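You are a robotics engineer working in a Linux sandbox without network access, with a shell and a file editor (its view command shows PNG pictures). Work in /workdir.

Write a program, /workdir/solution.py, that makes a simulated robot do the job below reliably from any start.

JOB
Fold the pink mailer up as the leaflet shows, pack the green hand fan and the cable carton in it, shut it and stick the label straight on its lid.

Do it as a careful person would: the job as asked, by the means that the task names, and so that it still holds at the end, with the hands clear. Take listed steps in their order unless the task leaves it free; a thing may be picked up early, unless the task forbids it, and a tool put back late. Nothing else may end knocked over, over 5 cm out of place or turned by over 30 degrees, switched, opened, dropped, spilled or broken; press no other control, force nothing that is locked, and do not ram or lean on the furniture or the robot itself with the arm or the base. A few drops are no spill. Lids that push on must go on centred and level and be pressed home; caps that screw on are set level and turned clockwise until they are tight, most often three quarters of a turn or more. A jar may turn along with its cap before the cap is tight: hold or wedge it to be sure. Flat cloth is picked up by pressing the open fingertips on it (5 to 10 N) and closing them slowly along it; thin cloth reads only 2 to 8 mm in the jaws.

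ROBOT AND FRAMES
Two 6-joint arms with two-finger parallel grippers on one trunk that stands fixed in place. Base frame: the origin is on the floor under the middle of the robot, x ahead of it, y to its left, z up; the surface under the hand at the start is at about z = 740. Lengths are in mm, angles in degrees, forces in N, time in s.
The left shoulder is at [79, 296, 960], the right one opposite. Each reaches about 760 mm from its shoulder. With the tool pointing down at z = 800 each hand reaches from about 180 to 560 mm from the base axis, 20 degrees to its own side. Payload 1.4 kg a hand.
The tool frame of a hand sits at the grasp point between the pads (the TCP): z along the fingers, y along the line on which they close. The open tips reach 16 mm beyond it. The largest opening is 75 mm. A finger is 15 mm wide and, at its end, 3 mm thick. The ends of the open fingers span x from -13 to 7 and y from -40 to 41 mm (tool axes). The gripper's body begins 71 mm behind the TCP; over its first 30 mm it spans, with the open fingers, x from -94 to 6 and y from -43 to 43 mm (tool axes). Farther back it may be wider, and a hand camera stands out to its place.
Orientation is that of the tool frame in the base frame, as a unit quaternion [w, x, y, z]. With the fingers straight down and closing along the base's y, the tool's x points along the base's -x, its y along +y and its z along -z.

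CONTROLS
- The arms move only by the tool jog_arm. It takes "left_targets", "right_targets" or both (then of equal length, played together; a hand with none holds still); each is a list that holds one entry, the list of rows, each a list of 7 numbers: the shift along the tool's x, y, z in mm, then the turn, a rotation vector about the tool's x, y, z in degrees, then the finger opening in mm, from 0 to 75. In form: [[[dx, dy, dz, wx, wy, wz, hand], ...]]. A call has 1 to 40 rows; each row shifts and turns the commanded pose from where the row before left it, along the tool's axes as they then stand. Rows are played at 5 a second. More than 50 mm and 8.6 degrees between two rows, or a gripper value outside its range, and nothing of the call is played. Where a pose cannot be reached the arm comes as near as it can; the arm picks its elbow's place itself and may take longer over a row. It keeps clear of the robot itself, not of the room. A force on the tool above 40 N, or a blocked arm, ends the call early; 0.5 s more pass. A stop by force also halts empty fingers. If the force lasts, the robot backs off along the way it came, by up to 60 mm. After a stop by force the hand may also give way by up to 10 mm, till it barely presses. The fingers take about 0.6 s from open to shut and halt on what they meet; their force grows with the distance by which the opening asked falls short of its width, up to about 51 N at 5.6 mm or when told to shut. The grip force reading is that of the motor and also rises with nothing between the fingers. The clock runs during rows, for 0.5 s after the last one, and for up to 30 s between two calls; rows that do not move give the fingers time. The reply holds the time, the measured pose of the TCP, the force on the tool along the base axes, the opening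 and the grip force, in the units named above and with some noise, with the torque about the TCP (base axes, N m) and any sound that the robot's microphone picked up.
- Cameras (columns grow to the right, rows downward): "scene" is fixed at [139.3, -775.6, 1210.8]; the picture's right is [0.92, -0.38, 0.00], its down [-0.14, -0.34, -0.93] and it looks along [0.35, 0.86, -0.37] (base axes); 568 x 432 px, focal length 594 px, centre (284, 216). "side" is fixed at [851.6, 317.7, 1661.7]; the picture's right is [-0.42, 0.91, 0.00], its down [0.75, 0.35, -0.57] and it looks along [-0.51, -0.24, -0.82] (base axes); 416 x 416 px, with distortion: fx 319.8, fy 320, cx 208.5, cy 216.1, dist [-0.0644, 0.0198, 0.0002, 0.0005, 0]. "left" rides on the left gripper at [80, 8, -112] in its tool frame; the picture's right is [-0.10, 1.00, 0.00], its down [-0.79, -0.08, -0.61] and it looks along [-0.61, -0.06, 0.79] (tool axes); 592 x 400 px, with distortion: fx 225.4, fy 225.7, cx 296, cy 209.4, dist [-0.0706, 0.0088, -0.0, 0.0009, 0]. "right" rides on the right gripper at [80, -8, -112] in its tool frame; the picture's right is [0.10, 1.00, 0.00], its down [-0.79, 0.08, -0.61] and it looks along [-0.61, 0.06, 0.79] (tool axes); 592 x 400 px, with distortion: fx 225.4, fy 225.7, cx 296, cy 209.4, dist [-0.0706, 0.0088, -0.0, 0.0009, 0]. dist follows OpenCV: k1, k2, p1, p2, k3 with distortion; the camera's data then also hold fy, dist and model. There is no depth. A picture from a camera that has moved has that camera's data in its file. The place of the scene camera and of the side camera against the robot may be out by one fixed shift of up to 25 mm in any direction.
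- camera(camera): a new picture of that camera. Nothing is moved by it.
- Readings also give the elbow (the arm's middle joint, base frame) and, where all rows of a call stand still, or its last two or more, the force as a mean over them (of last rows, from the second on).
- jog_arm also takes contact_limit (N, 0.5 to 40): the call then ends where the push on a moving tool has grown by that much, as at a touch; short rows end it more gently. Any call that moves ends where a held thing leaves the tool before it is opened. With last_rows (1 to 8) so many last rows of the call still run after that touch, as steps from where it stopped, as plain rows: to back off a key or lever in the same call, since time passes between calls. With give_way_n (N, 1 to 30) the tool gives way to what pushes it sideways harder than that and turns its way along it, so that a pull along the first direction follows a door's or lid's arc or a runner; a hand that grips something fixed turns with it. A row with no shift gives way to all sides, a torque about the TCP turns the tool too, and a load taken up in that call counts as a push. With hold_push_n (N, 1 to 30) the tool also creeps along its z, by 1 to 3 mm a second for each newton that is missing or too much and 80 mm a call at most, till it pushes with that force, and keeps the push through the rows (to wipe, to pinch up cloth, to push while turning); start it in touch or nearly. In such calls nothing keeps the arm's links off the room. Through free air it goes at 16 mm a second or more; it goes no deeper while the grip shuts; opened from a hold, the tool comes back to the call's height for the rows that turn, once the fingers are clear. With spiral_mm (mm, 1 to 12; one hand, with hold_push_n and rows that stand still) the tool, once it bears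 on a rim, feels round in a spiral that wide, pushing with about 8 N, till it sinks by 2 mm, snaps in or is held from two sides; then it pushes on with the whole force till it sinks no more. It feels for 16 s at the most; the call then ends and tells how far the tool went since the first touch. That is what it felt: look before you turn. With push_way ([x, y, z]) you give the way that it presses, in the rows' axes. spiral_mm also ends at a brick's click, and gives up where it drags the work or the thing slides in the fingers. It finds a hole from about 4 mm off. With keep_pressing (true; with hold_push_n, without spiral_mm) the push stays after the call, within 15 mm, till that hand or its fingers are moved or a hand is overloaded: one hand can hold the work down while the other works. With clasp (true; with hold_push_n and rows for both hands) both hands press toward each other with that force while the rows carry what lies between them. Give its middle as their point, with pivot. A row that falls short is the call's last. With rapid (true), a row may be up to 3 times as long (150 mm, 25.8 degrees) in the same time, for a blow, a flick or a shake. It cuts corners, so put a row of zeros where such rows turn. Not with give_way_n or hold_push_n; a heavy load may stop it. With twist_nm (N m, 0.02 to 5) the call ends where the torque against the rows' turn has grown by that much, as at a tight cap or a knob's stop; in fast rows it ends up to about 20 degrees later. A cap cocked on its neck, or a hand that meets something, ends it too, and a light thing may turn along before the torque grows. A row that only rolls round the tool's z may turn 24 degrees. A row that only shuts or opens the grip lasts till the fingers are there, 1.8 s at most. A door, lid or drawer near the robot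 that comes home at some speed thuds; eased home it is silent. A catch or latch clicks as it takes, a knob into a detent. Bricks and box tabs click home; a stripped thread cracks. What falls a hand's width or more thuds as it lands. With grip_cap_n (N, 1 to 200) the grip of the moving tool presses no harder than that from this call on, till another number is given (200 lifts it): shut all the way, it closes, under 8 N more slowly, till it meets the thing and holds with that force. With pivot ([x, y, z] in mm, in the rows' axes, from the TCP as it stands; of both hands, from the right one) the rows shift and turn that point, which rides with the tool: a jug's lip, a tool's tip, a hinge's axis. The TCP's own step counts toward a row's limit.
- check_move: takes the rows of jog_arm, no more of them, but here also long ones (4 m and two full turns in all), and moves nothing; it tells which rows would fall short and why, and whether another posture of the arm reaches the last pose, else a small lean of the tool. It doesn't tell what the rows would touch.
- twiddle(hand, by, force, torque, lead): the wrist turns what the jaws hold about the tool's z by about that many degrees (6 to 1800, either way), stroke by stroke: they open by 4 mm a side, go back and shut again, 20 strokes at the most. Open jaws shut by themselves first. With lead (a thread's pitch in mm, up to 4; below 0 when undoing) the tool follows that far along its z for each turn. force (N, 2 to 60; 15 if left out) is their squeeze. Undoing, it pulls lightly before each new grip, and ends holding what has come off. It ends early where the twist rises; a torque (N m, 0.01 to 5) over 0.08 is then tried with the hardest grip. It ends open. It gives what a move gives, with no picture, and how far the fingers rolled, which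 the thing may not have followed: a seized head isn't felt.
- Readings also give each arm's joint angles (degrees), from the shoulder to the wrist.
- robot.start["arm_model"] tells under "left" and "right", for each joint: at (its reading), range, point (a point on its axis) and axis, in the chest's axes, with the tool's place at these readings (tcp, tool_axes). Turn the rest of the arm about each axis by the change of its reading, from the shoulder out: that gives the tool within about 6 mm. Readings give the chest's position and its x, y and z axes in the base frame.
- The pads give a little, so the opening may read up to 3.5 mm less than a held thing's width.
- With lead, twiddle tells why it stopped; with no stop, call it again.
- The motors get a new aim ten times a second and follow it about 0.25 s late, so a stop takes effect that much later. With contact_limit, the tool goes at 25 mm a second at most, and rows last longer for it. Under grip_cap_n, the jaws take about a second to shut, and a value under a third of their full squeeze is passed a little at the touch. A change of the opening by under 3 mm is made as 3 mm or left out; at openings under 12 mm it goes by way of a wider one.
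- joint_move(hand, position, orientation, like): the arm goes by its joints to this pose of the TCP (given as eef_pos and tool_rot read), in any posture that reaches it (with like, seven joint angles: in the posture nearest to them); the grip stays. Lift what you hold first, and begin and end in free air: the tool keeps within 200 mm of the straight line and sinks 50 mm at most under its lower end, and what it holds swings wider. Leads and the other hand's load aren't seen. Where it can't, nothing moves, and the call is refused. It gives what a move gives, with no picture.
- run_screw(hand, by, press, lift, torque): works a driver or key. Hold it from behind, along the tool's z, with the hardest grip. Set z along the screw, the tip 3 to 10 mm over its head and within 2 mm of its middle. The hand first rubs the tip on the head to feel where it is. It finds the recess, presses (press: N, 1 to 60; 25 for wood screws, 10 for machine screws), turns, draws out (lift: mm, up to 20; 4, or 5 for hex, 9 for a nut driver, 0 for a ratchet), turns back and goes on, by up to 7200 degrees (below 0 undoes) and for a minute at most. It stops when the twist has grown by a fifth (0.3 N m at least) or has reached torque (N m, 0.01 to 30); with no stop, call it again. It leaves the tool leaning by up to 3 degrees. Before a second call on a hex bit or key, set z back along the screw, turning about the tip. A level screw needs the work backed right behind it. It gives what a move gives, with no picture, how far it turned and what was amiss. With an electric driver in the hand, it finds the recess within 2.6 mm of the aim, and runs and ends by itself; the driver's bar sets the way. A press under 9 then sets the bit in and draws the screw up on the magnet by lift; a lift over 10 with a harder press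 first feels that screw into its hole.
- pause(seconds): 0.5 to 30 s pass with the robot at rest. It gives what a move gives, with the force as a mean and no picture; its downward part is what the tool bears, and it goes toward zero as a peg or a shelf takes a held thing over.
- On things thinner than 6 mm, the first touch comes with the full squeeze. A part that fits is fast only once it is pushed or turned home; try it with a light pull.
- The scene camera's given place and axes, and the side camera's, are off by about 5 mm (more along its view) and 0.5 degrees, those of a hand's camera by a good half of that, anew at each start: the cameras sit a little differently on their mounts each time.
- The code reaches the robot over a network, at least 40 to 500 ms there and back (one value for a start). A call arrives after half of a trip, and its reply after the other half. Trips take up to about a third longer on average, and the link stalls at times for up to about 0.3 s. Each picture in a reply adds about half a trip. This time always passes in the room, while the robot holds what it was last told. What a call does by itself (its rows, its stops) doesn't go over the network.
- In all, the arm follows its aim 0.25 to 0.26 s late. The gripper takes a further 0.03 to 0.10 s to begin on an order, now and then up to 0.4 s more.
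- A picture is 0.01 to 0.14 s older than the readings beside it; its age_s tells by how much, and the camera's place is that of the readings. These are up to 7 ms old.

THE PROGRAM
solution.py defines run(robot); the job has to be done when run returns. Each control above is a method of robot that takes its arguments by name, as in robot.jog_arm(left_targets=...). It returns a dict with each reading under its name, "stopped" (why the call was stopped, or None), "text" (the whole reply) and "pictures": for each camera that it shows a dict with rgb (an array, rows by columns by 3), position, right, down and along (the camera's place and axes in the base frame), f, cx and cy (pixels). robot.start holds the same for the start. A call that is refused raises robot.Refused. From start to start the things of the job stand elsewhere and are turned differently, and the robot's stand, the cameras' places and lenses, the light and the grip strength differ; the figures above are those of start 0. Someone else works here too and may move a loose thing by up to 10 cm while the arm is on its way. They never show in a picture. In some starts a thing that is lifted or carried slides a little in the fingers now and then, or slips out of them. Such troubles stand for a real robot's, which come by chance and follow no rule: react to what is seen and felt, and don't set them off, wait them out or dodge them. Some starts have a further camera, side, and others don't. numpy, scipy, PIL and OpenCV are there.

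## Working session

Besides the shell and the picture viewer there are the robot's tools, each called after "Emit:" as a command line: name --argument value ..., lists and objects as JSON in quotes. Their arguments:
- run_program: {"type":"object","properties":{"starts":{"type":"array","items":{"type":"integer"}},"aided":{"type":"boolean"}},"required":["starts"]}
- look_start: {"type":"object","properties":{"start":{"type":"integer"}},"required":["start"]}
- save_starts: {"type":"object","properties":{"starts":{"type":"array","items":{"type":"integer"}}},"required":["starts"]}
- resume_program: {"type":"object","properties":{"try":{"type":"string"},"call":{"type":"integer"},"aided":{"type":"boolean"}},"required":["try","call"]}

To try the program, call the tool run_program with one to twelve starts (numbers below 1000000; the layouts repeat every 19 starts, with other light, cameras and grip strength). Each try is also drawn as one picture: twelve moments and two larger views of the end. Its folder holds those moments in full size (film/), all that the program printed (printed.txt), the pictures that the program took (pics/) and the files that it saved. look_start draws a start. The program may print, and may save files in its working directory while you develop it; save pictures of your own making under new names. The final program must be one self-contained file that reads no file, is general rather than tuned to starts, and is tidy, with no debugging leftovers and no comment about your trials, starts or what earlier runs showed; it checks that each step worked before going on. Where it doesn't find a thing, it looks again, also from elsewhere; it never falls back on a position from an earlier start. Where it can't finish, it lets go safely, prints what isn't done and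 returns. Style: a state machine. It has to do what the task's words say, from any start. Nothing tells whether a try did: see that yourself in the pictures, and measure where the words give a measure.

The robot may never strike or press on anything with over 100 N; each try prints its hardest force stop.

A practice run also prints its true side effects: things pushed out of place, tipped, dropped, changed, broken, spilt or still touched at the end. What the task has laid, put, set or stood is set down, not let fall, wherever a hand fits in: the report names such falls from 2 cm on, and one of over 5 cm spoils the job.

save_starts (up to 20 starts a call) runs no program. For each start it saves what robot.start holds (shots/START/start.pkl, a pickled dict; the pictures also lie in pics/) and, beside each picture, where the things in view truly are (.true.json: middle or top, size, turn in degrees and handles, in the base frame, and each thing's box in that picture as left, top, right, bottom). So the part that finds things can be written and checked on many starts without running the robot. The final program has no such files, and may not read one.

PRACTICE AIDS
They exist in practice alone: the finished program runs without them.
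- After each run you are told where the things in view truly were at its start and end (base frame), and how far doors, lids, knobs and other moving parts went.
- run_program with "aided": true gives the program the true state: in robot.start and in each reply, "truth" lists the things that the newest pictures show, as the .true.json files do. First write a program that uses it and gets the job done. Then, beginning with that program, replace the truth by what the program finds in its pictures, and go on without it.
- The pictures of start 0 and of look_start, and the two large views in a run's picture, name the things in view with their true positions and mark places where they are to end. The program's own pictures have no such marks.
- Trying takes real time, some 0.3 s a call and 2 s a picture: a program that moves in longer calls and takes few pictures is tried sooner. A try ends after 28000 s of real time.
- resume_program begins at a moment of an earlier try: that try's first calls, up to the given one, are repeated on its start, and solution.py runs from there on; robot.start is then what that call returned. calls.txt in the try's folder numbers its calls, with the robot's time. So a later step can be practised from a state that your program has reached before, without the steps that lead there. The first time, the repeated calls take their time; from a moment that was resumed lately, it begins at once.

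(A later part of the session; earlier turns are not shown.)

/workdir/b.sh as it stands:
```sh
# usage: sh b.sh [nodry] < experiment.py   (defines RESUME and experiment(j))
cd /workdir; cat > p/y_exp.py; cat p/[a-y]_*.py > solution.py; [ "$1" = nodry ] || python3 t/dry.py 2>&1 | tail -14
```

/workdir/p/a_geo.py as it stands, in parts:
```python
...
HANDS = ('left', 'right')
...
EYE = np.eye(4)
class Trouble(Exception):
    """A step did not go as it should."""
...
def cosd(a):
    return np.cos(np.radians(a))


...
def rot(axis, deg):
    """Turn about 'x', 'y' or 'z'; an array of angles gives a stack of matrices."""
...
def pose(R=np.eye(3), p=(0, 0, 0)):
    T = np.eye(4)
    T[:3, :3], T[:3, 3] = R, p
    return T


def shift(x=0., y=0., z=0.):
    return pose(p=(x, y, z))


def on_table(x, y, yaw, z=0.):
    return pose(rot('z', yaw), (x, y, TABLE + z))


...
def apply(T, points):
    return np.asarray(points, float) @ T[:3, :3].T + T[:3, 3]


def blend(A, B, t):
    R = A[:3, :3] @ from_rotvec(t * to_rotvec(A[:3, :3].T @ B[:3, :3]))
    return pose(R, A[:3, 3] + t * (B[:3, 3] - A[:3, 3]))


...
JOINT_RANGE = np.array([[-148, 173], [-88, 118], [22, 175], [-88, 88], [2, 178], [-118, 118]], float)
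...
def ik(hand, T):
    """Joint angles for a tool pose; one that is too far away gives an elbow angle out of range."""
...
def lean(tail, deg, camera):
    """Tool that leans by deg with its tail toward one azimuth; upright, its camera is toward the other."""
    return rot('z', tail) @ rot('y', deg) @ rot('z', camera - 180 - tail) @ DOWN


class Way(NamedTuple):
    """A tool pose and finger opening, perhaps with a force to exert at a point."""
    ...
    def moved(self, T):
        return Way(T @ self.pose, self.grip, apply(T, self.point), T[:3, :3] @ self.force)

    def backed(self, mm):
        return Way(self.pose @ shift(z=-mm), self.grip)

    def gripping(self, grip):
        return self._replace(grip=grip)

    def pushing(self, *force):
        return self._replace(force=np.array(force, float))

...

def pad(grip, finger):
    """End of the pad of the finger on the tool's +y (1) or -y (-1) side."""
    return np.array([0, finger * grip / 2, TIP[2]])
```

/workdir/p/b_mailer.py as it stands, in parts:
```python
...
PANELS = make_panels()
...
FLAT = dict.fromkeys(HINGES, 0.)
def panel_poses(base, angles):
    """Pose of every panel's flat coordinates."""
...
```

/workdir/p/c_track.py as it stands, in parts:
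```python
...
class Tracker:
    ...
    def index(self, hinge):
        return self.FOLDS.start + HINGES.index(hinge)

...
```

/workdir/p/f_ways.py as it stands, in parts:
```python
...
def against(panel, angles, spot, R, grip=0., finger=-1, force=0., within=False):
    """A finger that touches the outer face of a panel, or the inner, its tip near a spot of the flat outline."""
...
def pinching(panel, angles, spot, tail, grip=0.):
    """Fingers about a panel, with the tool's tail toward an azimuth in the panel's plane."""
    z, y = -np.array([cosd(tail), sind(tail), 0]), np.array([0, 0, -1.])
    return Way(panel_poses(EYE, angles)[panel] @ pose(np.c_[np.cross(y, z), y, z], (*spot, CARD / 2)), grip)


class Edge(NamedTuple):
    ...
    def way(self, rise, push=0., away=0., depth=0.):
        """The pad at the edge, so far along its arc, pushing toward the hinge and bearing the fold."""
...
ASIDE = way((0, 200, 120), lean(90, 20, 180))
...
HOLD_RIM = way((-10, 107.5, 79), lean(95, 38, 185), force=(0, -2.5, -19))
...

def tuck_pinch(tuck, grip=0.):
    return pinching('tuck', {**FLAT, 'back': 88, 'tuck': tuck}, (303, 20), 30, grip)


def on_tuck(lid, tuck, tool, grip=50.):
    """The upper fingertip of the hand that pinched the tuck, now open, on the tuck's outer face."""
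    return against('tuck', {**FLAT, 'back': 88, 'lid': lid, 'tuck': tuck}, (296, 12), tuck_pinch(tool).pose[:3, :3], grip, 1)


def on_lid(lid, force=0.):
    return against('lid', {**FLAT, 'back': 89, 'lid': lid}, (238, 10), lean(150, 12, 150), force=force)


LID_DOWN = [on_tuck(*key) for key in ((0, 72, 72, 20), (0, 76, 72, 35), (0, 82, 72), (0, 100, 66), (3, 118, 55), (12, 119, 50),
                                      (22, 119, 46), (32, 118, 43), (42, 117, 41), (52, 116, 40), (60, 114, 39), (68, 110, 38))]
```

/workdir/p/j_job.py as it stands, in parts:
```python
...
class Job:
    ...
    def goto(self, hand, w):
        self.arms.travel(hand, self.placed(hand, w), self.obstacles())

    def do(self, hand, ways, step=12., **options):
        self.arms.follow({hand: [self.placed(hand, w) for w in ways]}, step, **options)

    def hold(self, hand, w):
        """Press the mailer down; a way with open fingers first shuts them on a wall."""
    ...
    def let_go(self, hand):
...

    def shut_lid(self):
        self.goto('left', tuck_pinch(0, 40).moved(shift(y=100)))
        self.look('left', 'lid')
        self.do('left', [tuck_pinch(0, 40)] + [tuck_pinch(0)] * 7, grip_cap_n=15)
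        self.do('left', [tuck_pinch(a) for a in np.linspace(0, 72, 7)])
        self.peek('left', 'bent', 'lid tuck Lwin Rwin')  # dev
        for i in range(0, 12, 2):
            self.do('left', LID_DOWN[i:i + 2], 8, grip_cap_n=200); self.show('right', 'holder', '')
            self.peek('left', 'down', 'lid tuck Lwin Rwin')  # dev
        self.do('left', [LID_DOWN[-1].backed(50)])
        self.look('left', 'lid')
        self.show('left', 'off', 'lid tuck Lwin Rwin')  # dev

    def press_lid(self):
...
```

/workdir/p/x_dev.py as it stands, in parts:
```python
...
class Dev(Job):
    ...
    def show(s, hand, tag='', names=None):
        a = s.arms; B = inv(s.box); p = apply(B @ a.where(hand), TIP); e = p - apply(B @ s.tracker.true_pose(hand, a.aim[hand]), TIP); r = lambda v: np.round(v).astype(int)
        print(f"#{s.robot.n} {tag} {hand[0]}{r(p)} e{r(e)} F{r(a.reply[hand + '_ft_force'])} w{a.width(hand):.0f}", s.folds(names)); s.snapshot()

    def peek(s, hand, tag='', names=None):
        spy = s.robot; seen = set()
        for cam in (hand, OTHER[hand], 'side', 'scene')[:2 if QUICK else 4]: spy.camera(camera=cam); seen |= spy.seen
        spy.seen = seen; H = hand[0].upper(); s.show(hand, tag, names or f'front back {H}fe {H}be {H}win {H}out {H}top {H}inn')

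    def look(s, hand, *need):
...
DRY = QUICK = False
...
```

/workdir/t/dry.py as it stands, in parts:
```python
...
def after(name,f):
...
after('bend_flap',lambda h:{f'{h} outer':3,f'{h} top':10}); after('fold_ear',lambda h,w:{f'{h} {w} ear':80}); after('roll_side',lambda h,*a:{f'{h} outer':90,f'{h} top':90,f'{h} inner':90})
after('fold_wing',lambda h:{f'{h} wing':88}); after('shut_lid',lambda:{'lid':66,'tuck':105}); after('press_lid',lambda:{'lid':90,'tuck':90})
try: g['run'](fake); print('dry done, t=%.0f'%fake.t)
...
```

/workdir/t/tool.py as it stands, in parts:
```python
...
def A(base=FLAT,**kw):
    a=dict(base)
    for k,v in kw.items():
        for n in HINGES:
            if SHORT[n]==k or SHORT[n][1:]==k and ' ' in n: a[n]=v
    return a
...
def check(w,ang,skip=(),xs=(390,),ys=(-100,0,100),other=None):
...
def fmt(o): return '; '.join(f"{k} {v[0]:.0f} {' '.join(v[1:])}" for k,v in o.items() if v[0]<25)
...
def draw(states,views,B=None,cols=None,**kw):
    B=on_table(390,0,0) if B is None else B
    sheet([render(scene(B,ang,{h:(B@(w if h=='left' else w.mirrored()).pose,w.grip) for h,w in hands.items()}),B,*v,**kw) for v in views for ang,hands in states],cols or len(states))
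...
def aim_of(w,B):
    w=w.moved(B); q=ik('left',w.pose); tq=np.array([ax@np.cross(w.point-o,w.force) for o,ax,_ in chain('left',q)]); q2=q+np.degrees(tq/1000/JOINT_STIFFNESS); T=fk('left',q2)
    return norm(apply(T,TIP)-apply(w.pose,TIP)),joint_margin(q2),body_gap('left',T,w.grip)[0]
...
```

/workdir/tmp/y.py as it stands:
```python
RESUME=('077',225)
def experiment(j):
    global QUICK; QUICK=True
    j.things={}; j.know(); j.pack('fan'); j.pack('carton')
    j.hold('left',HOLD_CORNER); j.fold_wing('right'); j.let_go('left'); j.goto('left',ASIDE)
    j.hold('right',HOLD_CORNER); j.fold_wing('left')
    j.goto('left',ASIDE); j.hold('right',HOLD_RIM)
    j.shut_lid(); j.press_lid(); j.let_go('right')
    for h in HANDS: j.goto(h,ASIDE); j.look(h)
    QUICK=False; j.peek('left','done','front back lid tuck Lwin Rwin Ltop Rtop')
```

Emit:
resume_program --try "runs/079_start2" --call 275 --aided true

```text
start 2: the program ran to its end; ended at 706 s after 40 calls; force stops 0; side effects: mb flap is still touched; mb left side is still touched; picture: runs/080_start2/film.png
truly, at the start (base frame, mm): pink mailer middle [318.0, -10.0, 741.0], turned -92.0 degrees; green hand fan middle [248.0, 391.0, 761.0], turned -166.0 degrees; pink mailer inside top [322.0, -10.0, 743.0], turned -92.0 degrees; cable carton middle [532.0, 304.0, 749.0], turned -173.0 degrees; label middle [503.0, -377.0, 815.0], turned -97.0 degrees; pink mailer left inner wall middle [325.0, 222.0, 741.0], turned to 0.0 degrees (shut 90.0, open 0.0); pink mailer left wall top middle [324.0, 182.0, 741.0], turned to 0.0 degrees (shut 90.0, open 0.0); pink mailer left outer wall middle [322.0, 141.0, 741.0], turned to 0.0 degrees (shut 90.0, open 0.0); pink mailer left back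 ear middle [420.0, 125.0, 741.0], turned to 0.0 degrees (shut 90.0, open 0.0); pink mailer right front ear middle [216.0, -144.0, 741.0], turned to -0.0 degrees (shut 90.0, open 0.0); pink mailer right outer wall middle [313.0, -160.0, 741.0], turned to -0.0 degrees (shut 90.0, open 0.0); pink mailer left front ear middle [224.0, 131.0, 741.0], turned to -0.0 degrees (shut 90.0, open 0.0); pink mailer front wall middle [219.0, -7.0, 741.0], turned to 0.0 degrees (shut 90.0, open 0.0); pink mailer right wall top middle [312.0, -201.0, 741.0], turned to 0.0 degrees (shut 90.0, open 0.0); pink mailer right back ear middle [412.0, -150.0, 741.0], turned to 0.0 degrees (shut 90.0, open 0.0); pink mailer right inner wall middle [311.0, -242.0, 741.0], turned to 0.0 degrees (shut 90.0, open 0.0)
truly, at the end (base frame, mm): pink mailer middle [297.0, 226.0, 757.0], turned 29.0 degrees; green hand fan middle [297.0, 219.0, 779.0], turned -43.0 degrees; cable carton middle [257.0, 182.0, 788.0], turned -52.0 degrees; label middle [503.0, -377.0, 815.0], turned -97.0 degrees; pink mailer tuck flap middle [302.0, 181.0, 878.0], turned to -110.1 degrees (shut 90.0, open 0.0); pink mailer lid middle [286.0, 222.0, 840.0], turned to 81.4 degrees (shut 90.0, open 0.0); pink mailer left wall top middle [193.0, 168.0, 816.0], turned to 87.5 degrees (shut 90.0, open 0.0); pink mailer left lid wing middle [205.0, 172.0, 798.0], turned to 93.7 degrees (shut 90.0, open 0.0); pink mailer front wall middle [322.0, 170.0, 794.0], turned to 89.6 degrees (shut 90.0, open 0.0); pink mailer left inner wall middle [200.0, 172.0, 780.0], turned to 91.9 degrees (shut 90.0, open 0.0); pink mailer left outer wall middle [194.0, 169.0, 779.0], turned to 90.3 degrees (shut 90.0, open 0.0); pink mailer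 back wall middle [262.0, 277.0, 795.0], turned to 90.8 degrees (shut 90.0, open 0.0); pink mailer right wall top middle [382.0, 274.0, 847.0], turned to 83.1 degrees (shut 90.0, open 0.0); pink mailer right lid wing middle [379.0, 269.0, 826.0], turned to 91.3 degrees (shut 90.0, open 0.0); pink mailer right inner wall middle [384.0, 275.0, 811.0], turned to 96.4 degrees (shut 90.0, open 0.0); pink mailer right outer wall middle [390.0, 279.0, 811.0], turned to 89.7 degrees (shut 90.0, open 0.0)
truly, parts that move: pink mailer left inner wall turns from 90 (shut) to 0 (open) degrees: 0 at the start, 0 to 91.9 on the way, 91.9 at the end; pink mailer left wall top turns from 90 (shut) to 0 (open) degrees: 0 at the start, 0 to 88.2 on the way, 87.5 at the end; pink mailer left outer wall turns from 90 (shut) to 0 (open) degrees: 0 at the start, 0 to 90.3 on the way, 90.3 at the end; pink mailer left back ear turns from 90 (shut) to 0 (open) degrees: 0 at the start, 0 to 90.3 on the way, 90.3 at the end; pink mailer right front ear turns from 90 (shut) to 0 (open) degrees: -0 at the start, -0 to 90 on the way, 89.6 at the end; pink mailer right outer wall turns from 90 (shut) to 0 (open) degrees: -0 at the start, -0 to 90.3 on the way, 89.7 at the end; pink mailer left front ear turns from 90 (shut) to 0 (open) degrees: -0 at the start, -0 to 90.3 on the way, 90.3 at the end; pink mailer front wall turns from 90 (shut) to 0 (open) degrees: 0 at the start, 0 to 90.8 on the way, 89.6 at the end
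#280 hold r[ -15 -106   74] e[28 37 46] F[-1 -2 17] w0  box[374, 14, 741, 0, 0]
#286 bent l[ 36  14 208] e[-1  2  0] F[0 1 2] w3 lid=1 tuck=69 Lwin=94 Rwin=93 box[374, 14, 742, 0, 0]
#287 holder r[ -14 -106   74] e[28 37 47] F[ 1  0 16] w0  box[374, 14, 741, 0, 0]
#289 down l[ 28  10 206] e[ 3 -2 14] F[-1  2  1] w35 lid=5 tuck=48 Lwin=94 Rwin=93 box[374, 14, 741, 0, 0]
#290 holder r[ -14 -106   74] e[28 37 47] F[ 1 -1 16] w0  box[374, 14, 741, 0, 0]
#292 down l[ 21  10 183] e[ 4 -2 11] F[0 0 0] w50 lid=7 tuck=53 Lwin=94 Rwin=93 box[374, 14, 741, 0, 0]
#293 holder r[ -14 -106   74] e[28 37 47] F[ 1 -2 16] w0  box[374, 14, 741, 0, 0]
#295 down l[  5   5 180] e[13 -7 25] F[0 1 0] w50 lid=13 tuck=42 Lwin=94 Rwin=93 box[374, 14, 741, 0, 0]
#296 holder r[ -14 -106   74] e[28 37 47] F[ 1 -1 16] w0  box[374, 14, 741, 0, 0]
#298 down l[-22   1 166] e[ 19 -11  33] F[-1  4  5] w50 lid=28 tuck=39 Lwin=94 Rwin=93 box[374, 14, 741, 0, 0]
#299 holder r[ -14 -106   74] e[28 37 46] F[ 0  0 16] w0  box[374, 14, 741, 0, 0]
#301 down l[-50   1 130] e[ 13 -11  28] F[-5  3  8] w50 lid=59 tuck=31 Lwin=94 Rwin=93 box[374, 14, 741, 0, 0]
#302 holder r[ -14 -106   74] e[28 37 47] F[ 1 -1 17] w0  box[374, 14, 741, 0, 0]
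#304 down l[-74   4  79] e[ 1 -8  8] F[-3  0  3] w50 lid=84 tuck=1 Lwin=94 Rwin=93 box[374, 14, 741, 0, 0]
#306 off l[-98  32 111] e[ 4 -4  4] F[ 1  0 -1] w50 lid=67 tuck=18 Lwin=94 Rwin=93 box[374, 14, 741, 0, 0]
#310 pressed l[-102    5  110] e[-38 -37  62] F[-5  4 30] w9 lid=92 tuck=-115 Lwin=94 Rwin=94 box[322, 7, 741, 36, 0]
#312 off l[-29  31 129] e[-55  33  11] F[-12   2   3] w8 lid=92 tuck=-109 Lwin=94 Rwin=94 box[322, 7, 744, 36, 1]
TROUBLE 315 the right arm cannot reach that far ['experiment', 'goto', 'travel']
== end @315 t=706 front=90 back=91 lid=81 tuck=-110 Lfe=90 Lbe=90? Lwin=94 Lout=90 Ltop=88 Linn=92 Rfe=90? Rbe=90? Rwin=91 Rout=90? Rtop=83 Rinn=96? box[297, 226, 757, 119, 8]
```

```bash
cd /workdir; python3 - <<'E'
f='p/f_ways.py'; s=open(f).read()
i=s.index('def tuck_pinch'); k=s.index('def on_lid')
s=s[:i]+'''def tuck_pinch(tuck, grip=0.):
    return pinching('tuck', {**FLAT, 'back': 88, 'tuck': tuck}, (312, 20), 30, grip)


def on_tuck(lid, tuck, tool, grip, lid_moment):
    """The upper fingertip of the hand that pinched the tuck bears both the tuck's fold and the lid's (N mm)."""
    angles = {**FLAT, 'back': 88, 'lid': lid, 'tuck': tuck}
    w = against('tuck', angles, (298, 12), tuck_pinch(tool).pose[:3, :3], grip, 1)
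    poses = panel_poses(EYE, angles)
    arms = [w.point - apply(poses[name], PANELS[name].hinge) for name in ('tuck', 'lid')]
    x, z = np.linalg.solve([(-arm[2], arm[0]) for arm in arms], [200, lid_moment])
    return w.pushing(x, 0, z)


'''+s[k:]
i=s.index('LID_DOWN =')
s=s[:i]+'''LID_DOWN = [on_tuck(*key) for key in (
    (0, 76, 72, 1, 50), (0, 88, 72, 14, 50), (0, 100, 68, 26, 70), (0, 112, 62, 40, 100), (3, 120, 55, 42, 140),
    (12, 121, 50, 42, 200), (22, 121, 46, 42, 200), (32, 120, 43, 42, 200), (42, 119, 41, 42, 200),
    (52, 117, 40, 42, 200), (59, 115, 39, 42, 200), (65, 112, 38, 42, 200))]
'''
open(f,'w').write(s)
f='p/j_job.py'; s=open(f).read()
i=s.index("        for i in range(0, 12, 2):"); k=s.index("        self.look('left', 'lid')\n        self.show('left', 'off', 'lid tuck")
s=s[:i]+'''        self.do('left', [LID_DOWN[0].gripping(0)] * 2, 8)
        self.peek('left', 'loaded', 'lid tuck')  # dev
        for part in (LID_DOWN[1:2], LID_DOWN[2:4], LID_DOWN[4:6], LID_DOWN[6:9], LID_DOWN[9:10], LID_DOWN[10:]):
            self.do('left', part, 8, grip_cap_n=200)
            self.peek('left', 'down', 'lid tuck')  # dev
        off = LID_DOWN[-1].pushing(0, 0, -2)
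        self.do('left', [off, off.moved(shift(x=-25)), off.moved(shift(x=-25)).backed(50)], 8)
'''+s[k:]
open(f,'w').write(s)
E
sh b.sh <<'E'
RESUME=('079',275)
def experiment(j):
    global QUICK; QUICK=True
    j.goto('left',ASIDE); j.hold('right',HOLD_RIM)
    j.shut_lid(); j.peek('left','','lid tuck')
    if DRY or j.robot.ang['tuck']>90 and j.robot.ang['lid']>58: j.press_lid(); j.let_go('right')
    QUICK=False; j.peek('left','done','front back lid tuck Lwin Rwin Ltop Rtop')
E
cd t; python3 -c "
from tool import *
for w in LID_DOWN: print(w.point,w.force,aim_of(w,on_table(370,15,0)))"
```

```text
dry done, t=59
[ 28.9  12.  209.5] [ 1.1  0.  -5.4] (np.float64(47.88571115333099), np.float64(25.783230345153612), np.float64(110.86962569783489))
[ 27.1  12.  201.7] [ 1.1  0.  -5. ] (np.float64(43.1911354757652), np.float64(24.290750148735725), np.float64(106.1217513017315))
[ 26.7  12.  193.9] [ 0.9  0.  -4.8] (np.float64(41.41624371055715), np.float64(25.093279880990167), np.float64(108.06348428257108))
[ 27.9  12.  186.1] [ 0.7  0.  -4.8] (np.float64(42.5084408377484), np.float64(27.082032182641456), np.float64(106.68360727346703))
[ 24.   12.  179.1] [ 0.6  0.  -5. ] (np.float64(44.30911911176706), np.float64(30.238139355754157), np.float64(110.2003315251725))
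[  8.7  12.  171.2] [ 0.9  0.  -5.2] (np.float64(42.863100280887934), np.float64(30.953506290621135), np.float64(105.26894484241548))
[ -7.2  12.  160.3] [ 1.8  0.  -4.9] (np.float64(35.40200853294372), np.float64(30.88033696907536), np.float64(99.8272463277184))
[-21.6  12.  147.3] [ 2.6  0.  -4.5] (np.float64(27.29710206405218), np.float64(30.101883382543804), np.float64(92.61107003353604))
[-33.5  12.  131.8] [ 3.3  0.  -3.9] (np.float64(19.814053071507722), np.float64(28.725551816474592), np.float64(84.06793543774205))
[-43.1  12.  114.5] [ 3.9  0.  -3.2] (np.float64(13.988868384441194), np.float64(26.920562631101404), np.float64(74.00147517192957))
[-48.3  12.  101.6] [ 4.2  0.  -2.7] (np.float64(12.00120941196857), np.float64(26.06505075483352), np.float64(67.80339696884414))
[-52.5  12.   90.1] [ 4.4  0.  -2.2] (np.float64(12.451485319548071), np.float64(25.516228155862933), np.float64(62.916392715292325))
```

Emit:
resume_program --try "runs/079_start2" --call 275 --aided true

```text
start 2: the program ran to its end; ended at 694 s after 40 calls; force stops 0; side effects: mb flap is still touched; mb right roll is still touched; picture: runs/081_start2/film.png
truly, at the start (base frame, mm): pink mailer middle [318.0, -10.0, 741.0], turned -92.0 degrees; green hand fan middle [248.0, 391.0, 761.0], turned -166.0 degrees; pink mailer inside top [322.0, -10.0, 743.0], turned -92.0 degrees; cable carton middle [532.0, 304.0, 749.0], turned -173.0 degrees; label middle [503.0, -377.0, 815.0], turned -97.0 degrees; pink mailer left inner wall middle [325.0, 222.0, 741.0], turned to 0.0 degrees (shut 90.0, open 0.0); pink mailer left wall top middle [324.0, 182.0, 741.0], turned to 0.0 degrees (shut 90.0, open 0.0); pink mailer left outer wall middle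 [322.0, 141.0, 741.0], turned to 0.0 degrees (shut 90.0, open 0.0); pink mailer left back ear middle [420.0, 125.0, 741.0], turned to 0.0 degrees (shut 90.0, open 0.0); pink mailer right front ear middle [216.0, -144.0, 741.0], turned to -0.0 degrees (shut 90.0, open 0.0); pink mailer right outer wall middle [313.0, -160.0, 741.0], turned to -0.0 degrees (shut 90.0, open 0.0); pink mailer left front ear middle [224.0, 131.0, 741.0], turned to -0.0 degrees (shut 90.0, open 0.0); pink mailer front wall middle [219.0, -7.0, 741.0], turned to 0.0 degrees (shut 90.0, open 0.0); pink mailer right wall top middle [312.0, -201.0, 741.0], turned to 0.0 degrees (shut 90.0, open 0.0); pink mailer right back ear middle [412.0, -150.0, 741.0], turned to 0.0 degrees (shut 90.0, open 0.0); pink mailer right inner wall middle [311.0, -242.0, 741.0], turned to 0.0 degrees (shut 90.0, open 0.0)
truly, at the end (base frame, mm): pink mailer middle [368.0, 17.0, 741.0], turned -88.0 degrees; green hand fan middle [364.0, 16.0, 764.0], turned -178.0 degrees; cable carton middle [361.0, 71.0, 780.0], turned -177.0 degrees; label middle [503.0, -377.0, 815.0], turned -97.0 degrees; pink mailer right wall top middle [372.0, -93.0, 817.0], turned to 83.4 degrees (shut 90.0, open 0.0); pink mailer right lid wing middle [366.0, -84.0, 812.0], turned to 93.0 degrees (shut 90.0, open 0.0); pink mailer tuck flap middle [283.0, 14.0, 864.0], turned to 14.9 degrees (shut 90.0, open 0.0); pink mailer right outer wall middle [372.0, -96.0, 779.0], turned to 89.7 degrees (shut 90.0, open 0.0); pink mailer right inner wall middle [372.0, -89.0, 780.0], turned to 96.0 degrees (shut 90.0, open 0.0); pink mailer right front ear middle [338.0, -94.0, 778.0], turned to 89.6 degrees (shut 90.0, open 0.0); pink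 mailer front wall middle [306.0, 15.0, 779.0], turned to 90.0 degrees (shut 90.0, open 0.0); pink mailer lid middle [372.0, 17.0, 839.0], turned to 67.4 degrees (shut 90.0, open 0.0); pink mailer left lid wing middle [358.0, 117.0, 812.0], turned to 94.0 degrees (shut 90.0, open 0.0); pink mailer left front ear middle [330.0, 126.0, 778.0], turned to 89.6 degrees (shut 90.0, open 0.0); pink mailer left wall top middle [364.0, 127.0, 817.0], turned to 87.8 degrees (shut 90.0, open 0.0); pink mailer back wall middle [429.0, 19.0, 779.0], turned to 91.0 degrees (shut 90.0, open 0.0)
truly, parts that move: pink mailer left inner wall turns from 90 (shut) to 0 (open) degrees: 0 at the start, 0 to 91.6 on the way, 91.6 at the end; pink mailer left wall top turns from 90 (shut) to 0 (open) degrees: 0 at the start, 0 to 88.1 on the way, 87.8 at the end; pink mailer left outer wall turns from 90 (shut) to 0 (open) degrees: 0 at the start, 0 to 89.7 on the way, 89.7 at the end; pink mailer left back ear turns from 90 (shut) to 0 (open) degrees: 0 at the start, 0 to 89.5 on the way, 89.5 at the end; pink mailer right front ear turns from 90 (shut) to 0 (open) degrees: -0 at the start, -0 to 89.8 on the way, 89.6 at the end; pink mailer right outer wall turns from 90 (shut) to 0 (open) degrees: -0 at the start, -0 to 90.2 on the way, 89.7 at the end; pink mailer left front ear turns from 90 (shut) to 0 (open) degrees: -0 at the start, -0 to 89.6 on the way, 89.6 at the end; pink mailer front wall turns from 90 (shut) to 0 (open) degrees: 0 at the start, 0 to 90 on the way, 90 at the end
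#280 hold r[ -15 -106   75] e[28 37 47] F[ 1 -1 16] w0  box[374, 14, 741, 0, 0]
#286 bent l[ 28  14 210] e[-1  2  0] F[-2  3  5] w3 lid=1 tuck=69 Lwin=94 Rwin=93 box[374, 14, 742, 0, 0]
#289 loaded l[ 27  15 206] e[  9 -14  41] F[-2  1  6] w3 lid=1 tuck=71 box[374, 14, 741, 0, 0]
#292 down l[ 26  16 195] e[ 11 -13  39] F[ 0 -1  6] w14 lid=6 tuck=64 box[374, 14, 741, 0, 0]
#295 down l[ 22  14 179] e[ 18 -15  47] F[0 1 6] w40 lid=8 tuck=54 box[374, 14, 741, 0, 0]
#298 down l[  5  12 171] e[ 27 -22  50] F[1 0 7] w44 lid=18 tuck=36 box[374, 14, 741, 0, 0]
#301 down l[-16   9 163] e[ 35 -20  58] F[-4  4 12] w44 lid=28 tuck=25 box[374, 14, 741, 0, 0]
#304 down l[-20   8 157] e[ 36 -19  63] F[-4  4 12] w44 lid=35 tuck=23 box[374, 14, 741, 0, 0]
#307 down l[-41  11 107] e[ 18 -10  28] F[0 1 4] w41 lid=66 tuck=5 box[386, 12, 741, -6, 0]
#309 off l[-112   31  116] e[ 3 -4  4] F[ 1 -2  1] w41 lid=67 tuck=15 Lwin=94 Rwin=93 box[368, 17, 741, 2, 0]
#311  l[-112   31  116] e[ 3 -4  4] F[ 1 -2  1] w41 lid=67 tuck=15 box[368, 17, 741, 2, 0]
#315 done l[-112   31  116] e[ 3 -4  4] F[ 1 -2  1] w41 front=90 back=91 lid=67 tuck=15 Lwin=94 Rwin=93 Ltop=88 Rtop=83 box[368, 17, 741, 2, 0]
== end @315 t=691 front=90 back=91 lid=67 tuck=15 Lfe=90 Lbe=90? Lwin=94 Lout=90? Ltop=88 Linn=92? Rfe=90 Rbe=90? Rwin=93 Rout=90 Rtop=83 Rinn=96 box[368, 17, 741, 2, 0]
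```

```bash
cd /workdir/t; python3 lg.py 081 "285,288,290,291,293,294,296,297,299,300,302,303" pic 4 0.66; cp ../tmp/a.png ../tmp/b.png; python3 lg.py 081 "289,292,295,298,301" "[(-90,0)]" "c=(10,0,170),sc=1.3,size=(310,330)"; python3 -c "
import cv2,numpy as np
a=cv2.imread('../tmp/a.png'); b=cv2.imread('../tmp/b.png'); a=cv2.resize(a,(b.shape[1],a.shape[0])); cv2.imwrite('../tmp/a.png',np.vstack([b,a]))"
```

```text
(no output)
```

View /workdir/tmp/a.png

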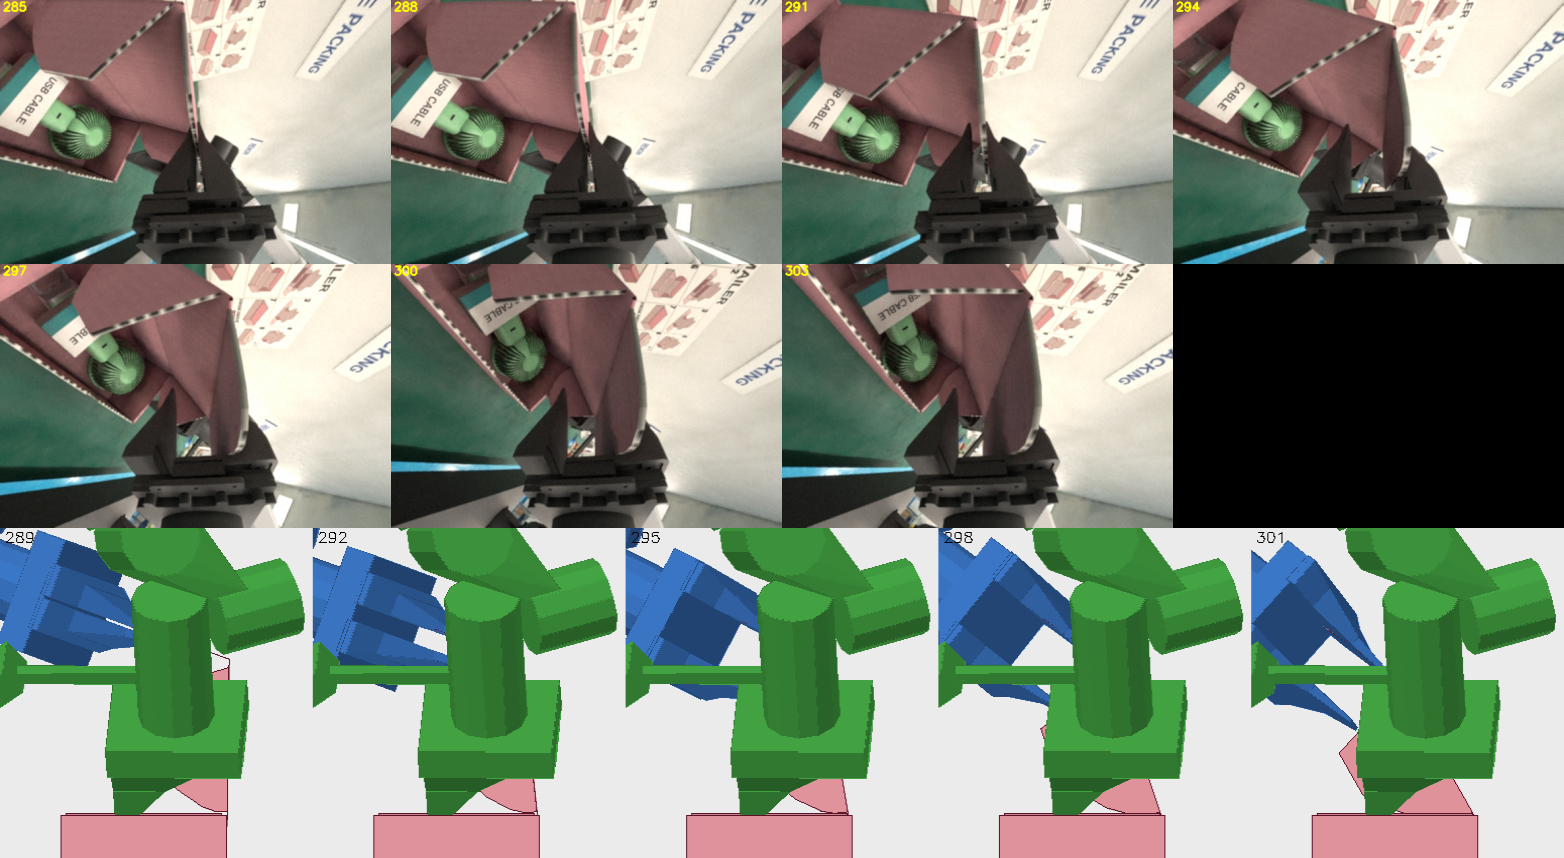

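```bash
cd /workdir
cat > t/o9.py <<'E'
from tool import *
for bx,by in ((365,15),(400,15),(365,100),(400,-60),(440,0)):
  print('box',bx,by)
  for beta in (0,15,30,45,60,70,80):
    out=[]
    for th in (0,30,60,72,85,100,115,130,150,170):
        w=pinching('tuck',{**FLAT,'back':89,'tuck':th},(305,70),beta); q=ik('left',on_table(bx,by,0)@w.pose); m=np.minimum(q-JOINT_RANGE[:,0],JOINT_RANGE[:,1]-q); out.append('%4.0f/%d'%(m.min(),m.argmin()))
    print('  ',beta,*out)
E
cd t; python3 o9.py
```

```text
box 365 15
   0  -11/3   38/3   44/4   35/4   20/3  -30/3  -57/3  -68/3  -70/3  -63/3
   15    5/3   51/3   36/2   26/2   10/3  -32/3  -57/3  -67/3  -70/3  -66/3
   30   18/3   57/5   28/2   18/2    3/3  -37/3  -58/3  -67/3  -70/3  -67/3
   45   29/3   53/5   23/2   14/2   -2/3  -38/3  -57/3  -65/3  -69/3  -68/3
   60   31/4   40/4   21/2   14/2   -3/3  -34/3  -52/3  -60/3  -65/3  -67/3
   70   21/4   27/4   22/2   16/2   -3/3  -28/3  -45/3  -54/3  -60/3  -63/3
   80   11/4   16/4   20/4   17/3   -1/3  -21/3  -34/3  -43/3  -49/3  -52/3
box 400 15
   0  -94/3   38/3   47/4   40/4   21/3  -23/3  -49/3  -61/3  -63/3  -42/3
   15   -6/3   50/3   41/2   30/2   12/3  -26/3  -50/3  -60/3  -63/3  -57/3
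   30   11/3   54/5   33/2   23/2    6/3  -30/3  -51/3  -60/3  -63/3  -60/3
   45   23/3   51/5   29/2   20/2    2/3  -30/3  -49/3  -58/3  -62/3  -61/3
   60   30/4   38/4   28/2   21/2    2/3  -26/3  -43/3  -53/3  -58/3  -60/3
   70   20/4   26/4   30/2   24/2    3/3  -20/3  -37/3  -46/3  -53/3  -57/3
   80   11/4   15/4   18/4   19/4    4/3  -14/3  -27/3  -36/3  -43/3  -46/3
box 365 100
   0    1/3   44/3   32/2   21/2    9/3  -42/3  -68/3  -78/3  -80/3  -76/3
   15    8/3   51/5   24/2   12/2    0/3  -50/3  -71/3  -78/3  -80/3  -77/3
   30   13/3   45/5   19/2    7/2   -5/3  -55/3  -73/3  -79/3  -81/3  -79/3
   45   17/3   38/5   18/2    7/2   -7/3  -54/3  -72/3  -78/3  -81/3  -81/3
   60   18/3   29/4   20/2   10/2   -4/3  -45/3  -66/3  -76/3  -82/3  -84/3
   70   16/3   17/4   16/4   15/2    1/3  -39/3  -63/3  -76/3  -84/3  -88/3
   80    3/3   -0/5   -0/5    3/4    2/4  -44/3  -75/3  -89/3  -97/3  -84/3
box 400 -60
   0 -252/3   28/3   42/4   34/4   28/4  -14/3  -40/3  -51/3  -50/3 -170/2
   15 -115/3   45/3   55/2   45/2   21/3  -15/3  -39/3  -50/3  -52/3  -37/2
   30    6/3   60/3   45/2   36/2   13/3  -18/3  -38/3  -49/3  -53/3  -47/3
   45   28/3   60/5   38/2   30/2    9/3  -19/3  -37/3  -47/3  -51/3  -49/3
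   60   35/4   47/4   35/2   28/3    6/3  -16/3  -32/3  -41/3  -46/3  -46/3
   70   26/4   36/4   35/2   24/3    6/3  -13/3  -26/3  -34/3  -39/3  -40/3
   80   19/4   25/4   31/4   19/3    6/3   -7/3  -17/3  -23/3  -27/3  -27/5
box 440 0
   0 -245/3   34/3   50/4   43/4   25/3  -15/3  -40/3  -51/3  -52/3 -144/2
   15 -137/3   47/3   50/5   39/2   17/3  -18/3  -40/3  -51/3  -53/3  -39/2
   30  -30/2   53/5   42/2   33/2   11/3  -20/3  -40/3  -50/3  -54/3  -46/3
   45   15/3   51/5   38/2   30/2    8/3  -20/3  -38/3  -48/3  -52/3  -50/3
   60   30/4   39/4   38/2   31/2    8/3  -16/3  -33/3  -43/3  -48/3  -49/3
   70   21/4   27/4   32/4   29/3    9/3  -11/3  -26/3  -36/3  -43/3  -45/3
   80   12/4   16/4   19/4   20/4   10/3   -5/3  -17/3  -25/3  -32/3  -35/3
```

```bash
cd /workdir
python3 - <<'E'
f='p/f_ways.py'; s=open(f).read()
i=s.index('def tuck_pinch')
s=s[:i]+'''def tuck_pinch(tuck, grip=0.):
    return pinching('tuck', {**FLAT, 'back': 88, 'tuck': tuck}, (308, 20), 25, grip)


def at_corner(lid, tuck, reach, back, slack=0.):
    """Jaws astride the tuck's fold: the near fingertip on the tuck, so far from the fold, the far one on the lid."""
    poses = panel_poses(EYE, {**FLAT, 'back': 90, 'lid': lid, 'tuck': tuck})
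    R = rot('y', -back) @ lean(90, 10, 90)
    near = apply(poses['tuck'], (256.5 + reach, 10, -1))
    face = (apply(poses['lid'], np.linspace((258, 10, 0), (160, 10, 0), 99)) - near) @ R
    grip = min(75, face[face[:, 2] <= 0, 1].max(initial=0) + slack) if slack < 75 else 75
    on_tuck = np.interp(tuck, [38, 78], [0, 200]) / reach
    on_lid = (200 - on_tuck * (reach + 120 * cosd(tuck))) / 85 * (not slack)
    return way(near, R, grip, pad(grip, -1), on_tuck * poses['tuck'][:3, 2] + on_lid * poses['lid'][:3, 2])


def on_lid(lid, back, force):
    """The far fingertip alone."""
    return against('lid', {**FLAT, 'back': 90, 'lid': lid}, (224, 10), rot('y', -back) @ lean(90, 10, 90), 75, 1, force)


TUCK_OVER = [at_corner(*key, 99) for key in ((-2, 30, 58, 18), (0, 42, 58, 18), (5, 56, 58, 18), (7, 72, 56, 18), (7, 88, 53, 16),
                                             (6, 103, 49, 12), (6, 116, 45, 10))]
LID_DOWN = [at_corner(*key) for key in ((10, 117, 44, 10), (20, 118, 43, 12), (32, 118, 42, 16), (44, 118, 41, 22), (54, 118, 40, 26),
                                        (64, 116, 38, 28))]
LID_HOME = [on_lid(*key) for key in ((65, 24, 3), (72, 24, 3), (82, 24, 4), (90, 24, 5), (91, 24, 12))]
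'''
open(f,'w').write(s)
f='p/j_job.py'; s=open(f).read()
i=s.index("    def shut_lid")
s=s[:i]+'''    def bend_tuck(self):
        self.goto('left', tuck_pinch(0, 40).moved(shift(y=100)))
        self.look('left', 'lid')
        self.do('left', [tuck_pinch(0, 40)] + [tuck_pinch(0)] * 7, grip_cap_n=20)
        self.do('left', [tuck_pinch(a) for a in np.linspace(0, 80, 7)])
        self.peek('left', 'bent', 'back lid tuck')  # dev
        wide = tuck_pinch(40, 36)
        self.do('left', [tuck_pinch(60), tuck_pinch(40), wide, wide, wide.backed(50)], grip_cap_n=200)
        self.look('left', 'tuck')
        self.show('left', 'off', 'back lid tuck')  # dev

    def shut_lid(self):
        self.goto('left', TUCK_OVER[0].moved(shift(x=6, z=10)))
        for part in (TUCK_OVER[:4], TUCK_OVER[4:], LID_DOWN[:2], LID_DOWN[2:4], LID_DOWN[4:], LID_HOME[:2], LID_HOME[2:]):
            self.do('left', part, 8)
            self.peek('left', 'down', 'back lid tuck')  # dev
            if not DRY and part[0] is LID_DOWN[4] and self.robot.ang['tuck'] < 100: raise Trouble('tuck out')  # dev
        self.do('left', [on_lid(90, 24, 0), on_lid(90, 24, 0).moved(shift(x=-5, z=60))], 8)
        self.look('left', 'lid')
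        self.show('left', 'off', 'back lid tuck Lwin Rwin')  # dev
'''
open(f,'w').write(s)
f='t/dry.py'; s=open(f).read()
s=s.replace("after('shut_lid',lambda:{'lid':66,'tuck':105}); after('press_lid',lambda:{'lid':90,'tuck':90})","after('bend_tuck',lambda:{'tuck':38}); after('shut_lid',lambda:{'lid':90,'tuck':90})")
open(f,'w').write(s)
E
sh b.sh <<'E'
RESUME=('079',275)
def experiment(j):
    global QUICK; QUICK=True
    j.goto('left',ASIDE); j.hold('right',HOLD_RIM)
    j.bend_tuck(); j.shut_lid(); j.let_go('right')
    for h in HANDS: j.goto(h,ASIDE); j.look(h)
    QUICK=False; j.peek('left','done','front back lid tuck Lwin Rwin Ltop Rtop')
E
cd t; cat > o9.py <<'E'
from tool import *
OPEN=A(front=90,back=90,fe=90,be=90,out=90,top=88,inn=92,win=93)
ks=[(-2,30),(0,42),(5,56),(7,72),(7,88),(6,103),(6,116),(10,117),(20,118),(32,118),(44,118),(54,118),(64,116),(65,107),(72,104),(82,97),(90,90),(91,90)]
W=TUCK_OVER+LID_DOWN+LID_HOME
for k,w in zip(ks,W): print(k,w.point.round(),w.force,round(w.grip),np.round(aim_of(w,on_table(370,15,0))),fmt(check(w,A(OPEN,lid=k[0],tuck=k[1]),('tuck','lid'),xs=(370,),ys=(-20,40,100),other=HOLD_RIM)))
draw([(A(OPEN,lid=ks[i][0],tuck=ks[i][1]),{'left':W[i]}) for i in (1,4,6,9,12,13,16)],[(-90,0)],c=(0,0,150),size=(220,330),sc=1.)
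E
python3 o9.py
```

```text
dry done, t=64
(-2, 30) [ 41.  10. 249.] [-0.  0.  0.] 75 [  0.  16. 178.] lim 9 q3 y-20
(0, 42) [ 25.  10. 241.] [-0.3  0.  -0.2] 75 [  2.  20. 183.] lim 15 q3 y-20
(5, 56) [  2.  10. 226.] [-0.8  0.  -1.4] 75 [  9.  25. 186.] lim 22 q3 y-20
(7, 72) [ -8.  10. 209.] [-0.6  0.  -3. ] 75 [ 14.  29. 186.] 
(7, 88) [ -6.  10. 193.] [ 0.3  0.  -3.8] 75 [ 12.  31. 186.] 
(6, 103) [  2.  10. 182.] [ 1.3  0.  -3.9] 75 [ 11.  30. 186.] lim 25 q3 y-20
(6, 116) [  9.  10. 174.] [ 2.4  0.  -3.8] 75 [ 14.  30. 186.] lim 23 q3 y-20
(10, 117) [  4.  10. 170.] [-0.1  0.  -4.1] 42 [ 15.  30. 186.] 
(20, 118) [-10.  10. 159.] [ 0.6  0.  -4.2] 41 [ 13.  37. 186.] 
(32, 118) [-25.  10. 143.] [ 1.4  0.  -4.1] 41 [ 10.  46. 174.] 
(44, 118) [-37.  10. 125.] [ 2.3  0.  -3.8] 42 [  8.  57. 151.] 
(54, 118) [-44.  10. 108.] [ 3.   0.  -3.4] 43 [  8.  60. 136.] 
(64, 116) [-49.  10.  91.] [ 3.8  0.  -2.9] 45 [ 12.  57. 126.] card 15 f-0 front
(65, 107) [-17.  10. 116.] [-1.3  0.  -2.7] 75 [21. 56. 73.] card 23 f-0 front
(72, 104) [-21.  10. 106.] [-0.9  0.  -2.9] 75 [20. 54. 66.] 
(82, 97) [-25.  10.  91.] [-0.6  0.  -4. ] 75 [24. 52. 56.] 
(90, 90) [-26.  10.  79.] [-0.  0. -5.] 75 [26. 51. 53.] 
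(91, 90) [-26.  10.  78.] [  0.2   0.  -12. ] 75 [62. 50. 36.] 
```

View /workdir/tmp/a.png

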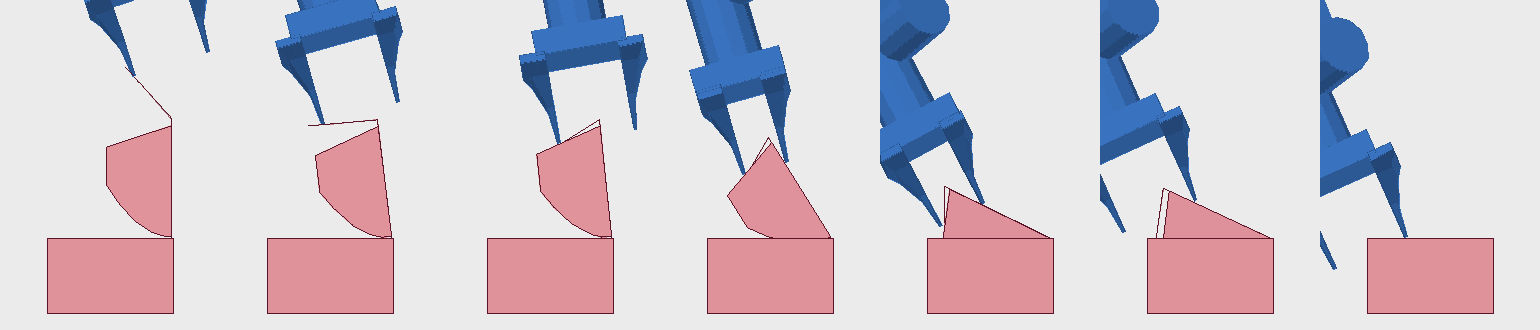

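```bash
cd /workdir; python3 - <<'E'
f='p/a_geo.py'; s=open(f).read()
s=s.replace('''def pad(grip, finger):''','''def toward(a, b, n):
    """Ways that lead from a to b in so many steps, the opening and the force with them."""
    return [Way(blend(a.pose, b.pose, t), *(u + t * (v - u) for u, v in zip(a[1:], b[1:]))) for t in np.arange(1, n + 1) / n]


def pad(grip, finger):''')
open(f,'w').write(s)
f='p/j_job.py'; s=open(f).read()
s=s.replace("(TUCK_OVER[:4], TUCK_OVER[4:], LID_DOWN[:2], LID_DOWN[2:4], LID_DOWN[4:], LID_HOME[:2], LID_HOME[2:])","(TUCK_OVER[:4], TUCK_OVER[4:], toward(TUCK_OVER[-1], LID_DOWN[0], 8), LID_DOWN[1:4], LID_DOWN[4:], toward(LID_DOWN[-1], LID_HOME[0], 7), LID_HOME[1:])")
open(f,'w').write(s)
E
cp p/y_exp.py tmp/y.py; sh b.sh < tmp/y.py
```

```text
dry done, t=64
```

Emit:
resume_program --try "runs/079_start2" --call 275 --aided true

```text
start 2: the program ran to its end; ended at 716 s after 46 calls; force stops 0; side effects: none; picture: runs/082_start2/film.png
truly, at the start (base frame, mm): pink mailer middle [318.0, -10.0, 741.0], turned -92.0 degrees; green hand fan middle [248.0, 391.0, 761.0], turned -166.0 degrees; pink mailer inside top [322.0, -10.0, 743.0], turned -92.0 degrees; cable carton middle [532.0, 304.0, 749.0], turned -173.0 degrees; label middle [503.0, -377.0, 815.0], turned -97.0 degrees; pink mailer left inner wall middle [325.0, 222.0, 741.0], turned to 0.0 degrees (shut 90.0, open 0.0); pink mailer left wall top middle [324.0, 182.0, 741.0], turned to 0.0 degrees (shut 90.0, open 0.0); pink mailer left outer wall middle [322.0, 141.0, 741.0], turned to 0.0 degrees (shut 90.0, open 0.0); pink mailer left back ear middle [420.0, 125.0, 741.0], turned to 0.0 degrees (shut 90.0, open 0.0); pink mailer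 right front ear middle [216.0, -144.0, 741.0], turned to -0.0 degrees (shut 90.0, open 0.0); pink mailer right outer wall middle [313.0, -160.0, 741.0], turned to -0.0 degrees (shut 90.0, open 0.0); pink mailer left front ear middle [224.0, 131.0, 741.0], turned to -0.0 degrees (shut 90.0, open 0.0); pink mailer front wall middle [219.0, -7.0, 741.0], turned to 0.0 degrees (shut 90.0, open 0.0); pink mailer right wall top middle [312.0, -201.0, 741.0], turned to 0.0 degrees (shut 90.0, open 0.0); pink mailer right back ear middle [412.0, -150.0, 741.0], turned to 0.0 degrees (shut 90.0, open 0.0); pink mailer right inner wall middle [311.0, -242.0, 741.0], turned to 0.0 degrees (shut 90.0, open 0.0)
truly, at the end (base frame, mm): pink mailer middle [370.0, 18.0, 741.0], turned -90.0 degrees; green hand fan middle [367.0, 15.0, 764.0], turned 179.0 degrees; cable carton middle [367.0, 69.0, 780.0], turned -179.0 degrees; label middle [503.0, -377.0, 815.0], turned -97.0 degrees; pink mailer left wall top middle [371.0, 128.0, 817.0], turned to 88.0 degrees (shut 90.0, open 0.0); pink mailer right wall top middle [370.0, -92.0, 817.0], turned to 83.3 degrees (shut 90.0, open 0.0); pink mailer left lid wing middle [366.0, 118.0, 830.0], turned to 93.9 degrees (shut 90.0, open 0.0); pink mailer right lid wing middle [365.0, -83.0, 830.0], turned to 92.9 degrees (shut 90.0, open 0.0); pink mailer right outer wall middle [370.0, -96.0, 779.0], turned to 89.7 degrees (shut 90.0, open 0.0); pink mailer left outer wall middle [371.0, 132.0, 779.0], turned to 89.7 degrees (shut 90.0, open 0.0); pink mailer right inner wall middle [370.0, -88.0, 780.0], turned to 96.1 degrees (shut 90.0, open 0.0); pink mailer left inner wall middle [371.0, 124.0, 780.0], turned to 91.5 degrees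 (shut 90.0, open 0.0); pink mailer left front ear middle [337.0, 128.0, 777.0], turned to 89.6 degrees (shut 90.0, open 0.0); pink mailer lid middle [382.0, 18.0, 852.0], turned to 52.2 degrees (shut 90.0, open 0.0); pink mailer tuck flap middle [305.0, 18.0, 870.0], turned to 68.4 degrees (shut 90.0, open 0.0); pink mailer back wall middle [431.0, 18.0, 779.0], turned to 91.0 degrees (shut 90.0, open 0.0)
truly, parts that move: pink mailer left inner wall turns from 90 (shut) to 0 (open) degrees: 0 at the start, 0 to 91.5 on the way, 91.5 at the end; pink mailer left wall top turns from 90 (shut) to 0 (open) degrees: 0 at the start, 0 to 88.1 on the way, 88 at the end; pink mailer left outer wall turns from 90 (shut) to 0 (open) degrees: 0 at the start, 0 to 89.7 on the way, 89.7 at the end; pink mailer left back ear turns from 90 (shut) to 0 (open) degrees: 0 at the start, 0 to 89.5 on the way, 89.5 at the end; pink mailer right front ear turns from 90 (shut) to 0 (open) degrees: -0 at the start, -0 to 89.6 on the way, 89.6 at the end; pink mailer right outer wall turns from 90 (shut) to 0 (open) degrees: -0 at the start, -0 to 89.9 on the way, 89.7 at the end; pink mailer left front ear turns from 90 (shut) to 0 (open) degrees: -0 at the start, -0 to 89.6 on the way, 89.6 at the end; pink mailer front wall turns from 90 (shut) to 0 (open) degrees: 0 at the start, 0 to 91 on the way, 90.7 at the end
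#280 hold r[ -15 -108   75] e[28 35 47] F[ 1  0 16] w0  box[374, 14, 741, 0, 0]
#286 bent l[ 32  15 204] e[-1  1  0] F[-2  4  3] w3 back=88 lid=1 tuck=77 box[374, 14, 742, 0, 0]
#288 off l[ 19  34 260] e[ 1  0 -1] F[ 2 -2  1] w36 back=89 lid=-0 tuck=40 box[374, 14, 741, 0, 0]
#292 down l[ 24  13 217] e[ 4 -2  8] F[ 2 -1  4] w75 back=91 lid=11 tuck=68 box[374, 14, 741, 0, 0]
#295 down l[ 51  14 180] e[-7  1  7] F[ 0 -2  4] w75 back=90 lid=3 tuck=117 box[374, 14, 741, 0, 0]
#298 down l[ 24  12 169] e[ 6 -4  8] F[ 2 -2  4] w42 back=91 lid=9 tuck=121 box[374, 14, 741, 0, 0]
#301 down l[ -3  12 141] e[10 -4 14] F[ 1 -2  4] w42 back=91 lid=31 tuck=128 box[374, 14, 741, 0, 0]
#304 down l[ -9  12 118] e[ 8 -2 15] F[-1  0  3] w45 back=91 lid=42 tuck=132 box[374, 14, 741, 0, 0]
#307 down l[-47  11  99] e[19 -8 11] F[ 2 -2  1] w75 back=91? lid=62 tuck=85 box[373, 14, 741, 0, 0]
#310 down l[-61  13  63] e[ 39 -34  36] F[ 0 -2 12] w75 back=91 lid=86 tuck=57 box[373, 14, 741, 0, 0]
#312 off l[-63  14 121] e[ 2  4 -3] F[ 0  0 -1] w75 back=91 lid=56 tuck=68 Lwin=94 Rwin=93 box[373, 14, 741, 0, 0]
#321 done l[  6 195 120] e[ 2 -1  0] F[-1  0  0] w0 front=91 back=91 lid=52 tuck=68 Lwin=94 Rwin=93 Ltop=88 Rtop=83 box[370, 18, 741, 0, 0]
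== end @321 t=714 front=91 back=91 lid=52 tuck=68 Lfe=90 Lbe=90? Lwin=94 Lout=90 Ltop=88 Linn=92 Rfe=90? Rbe=90? Rwin=93 Rout=90 Rtop=83 Rinn=96 box[370, 18, 741, 0, 0]
```

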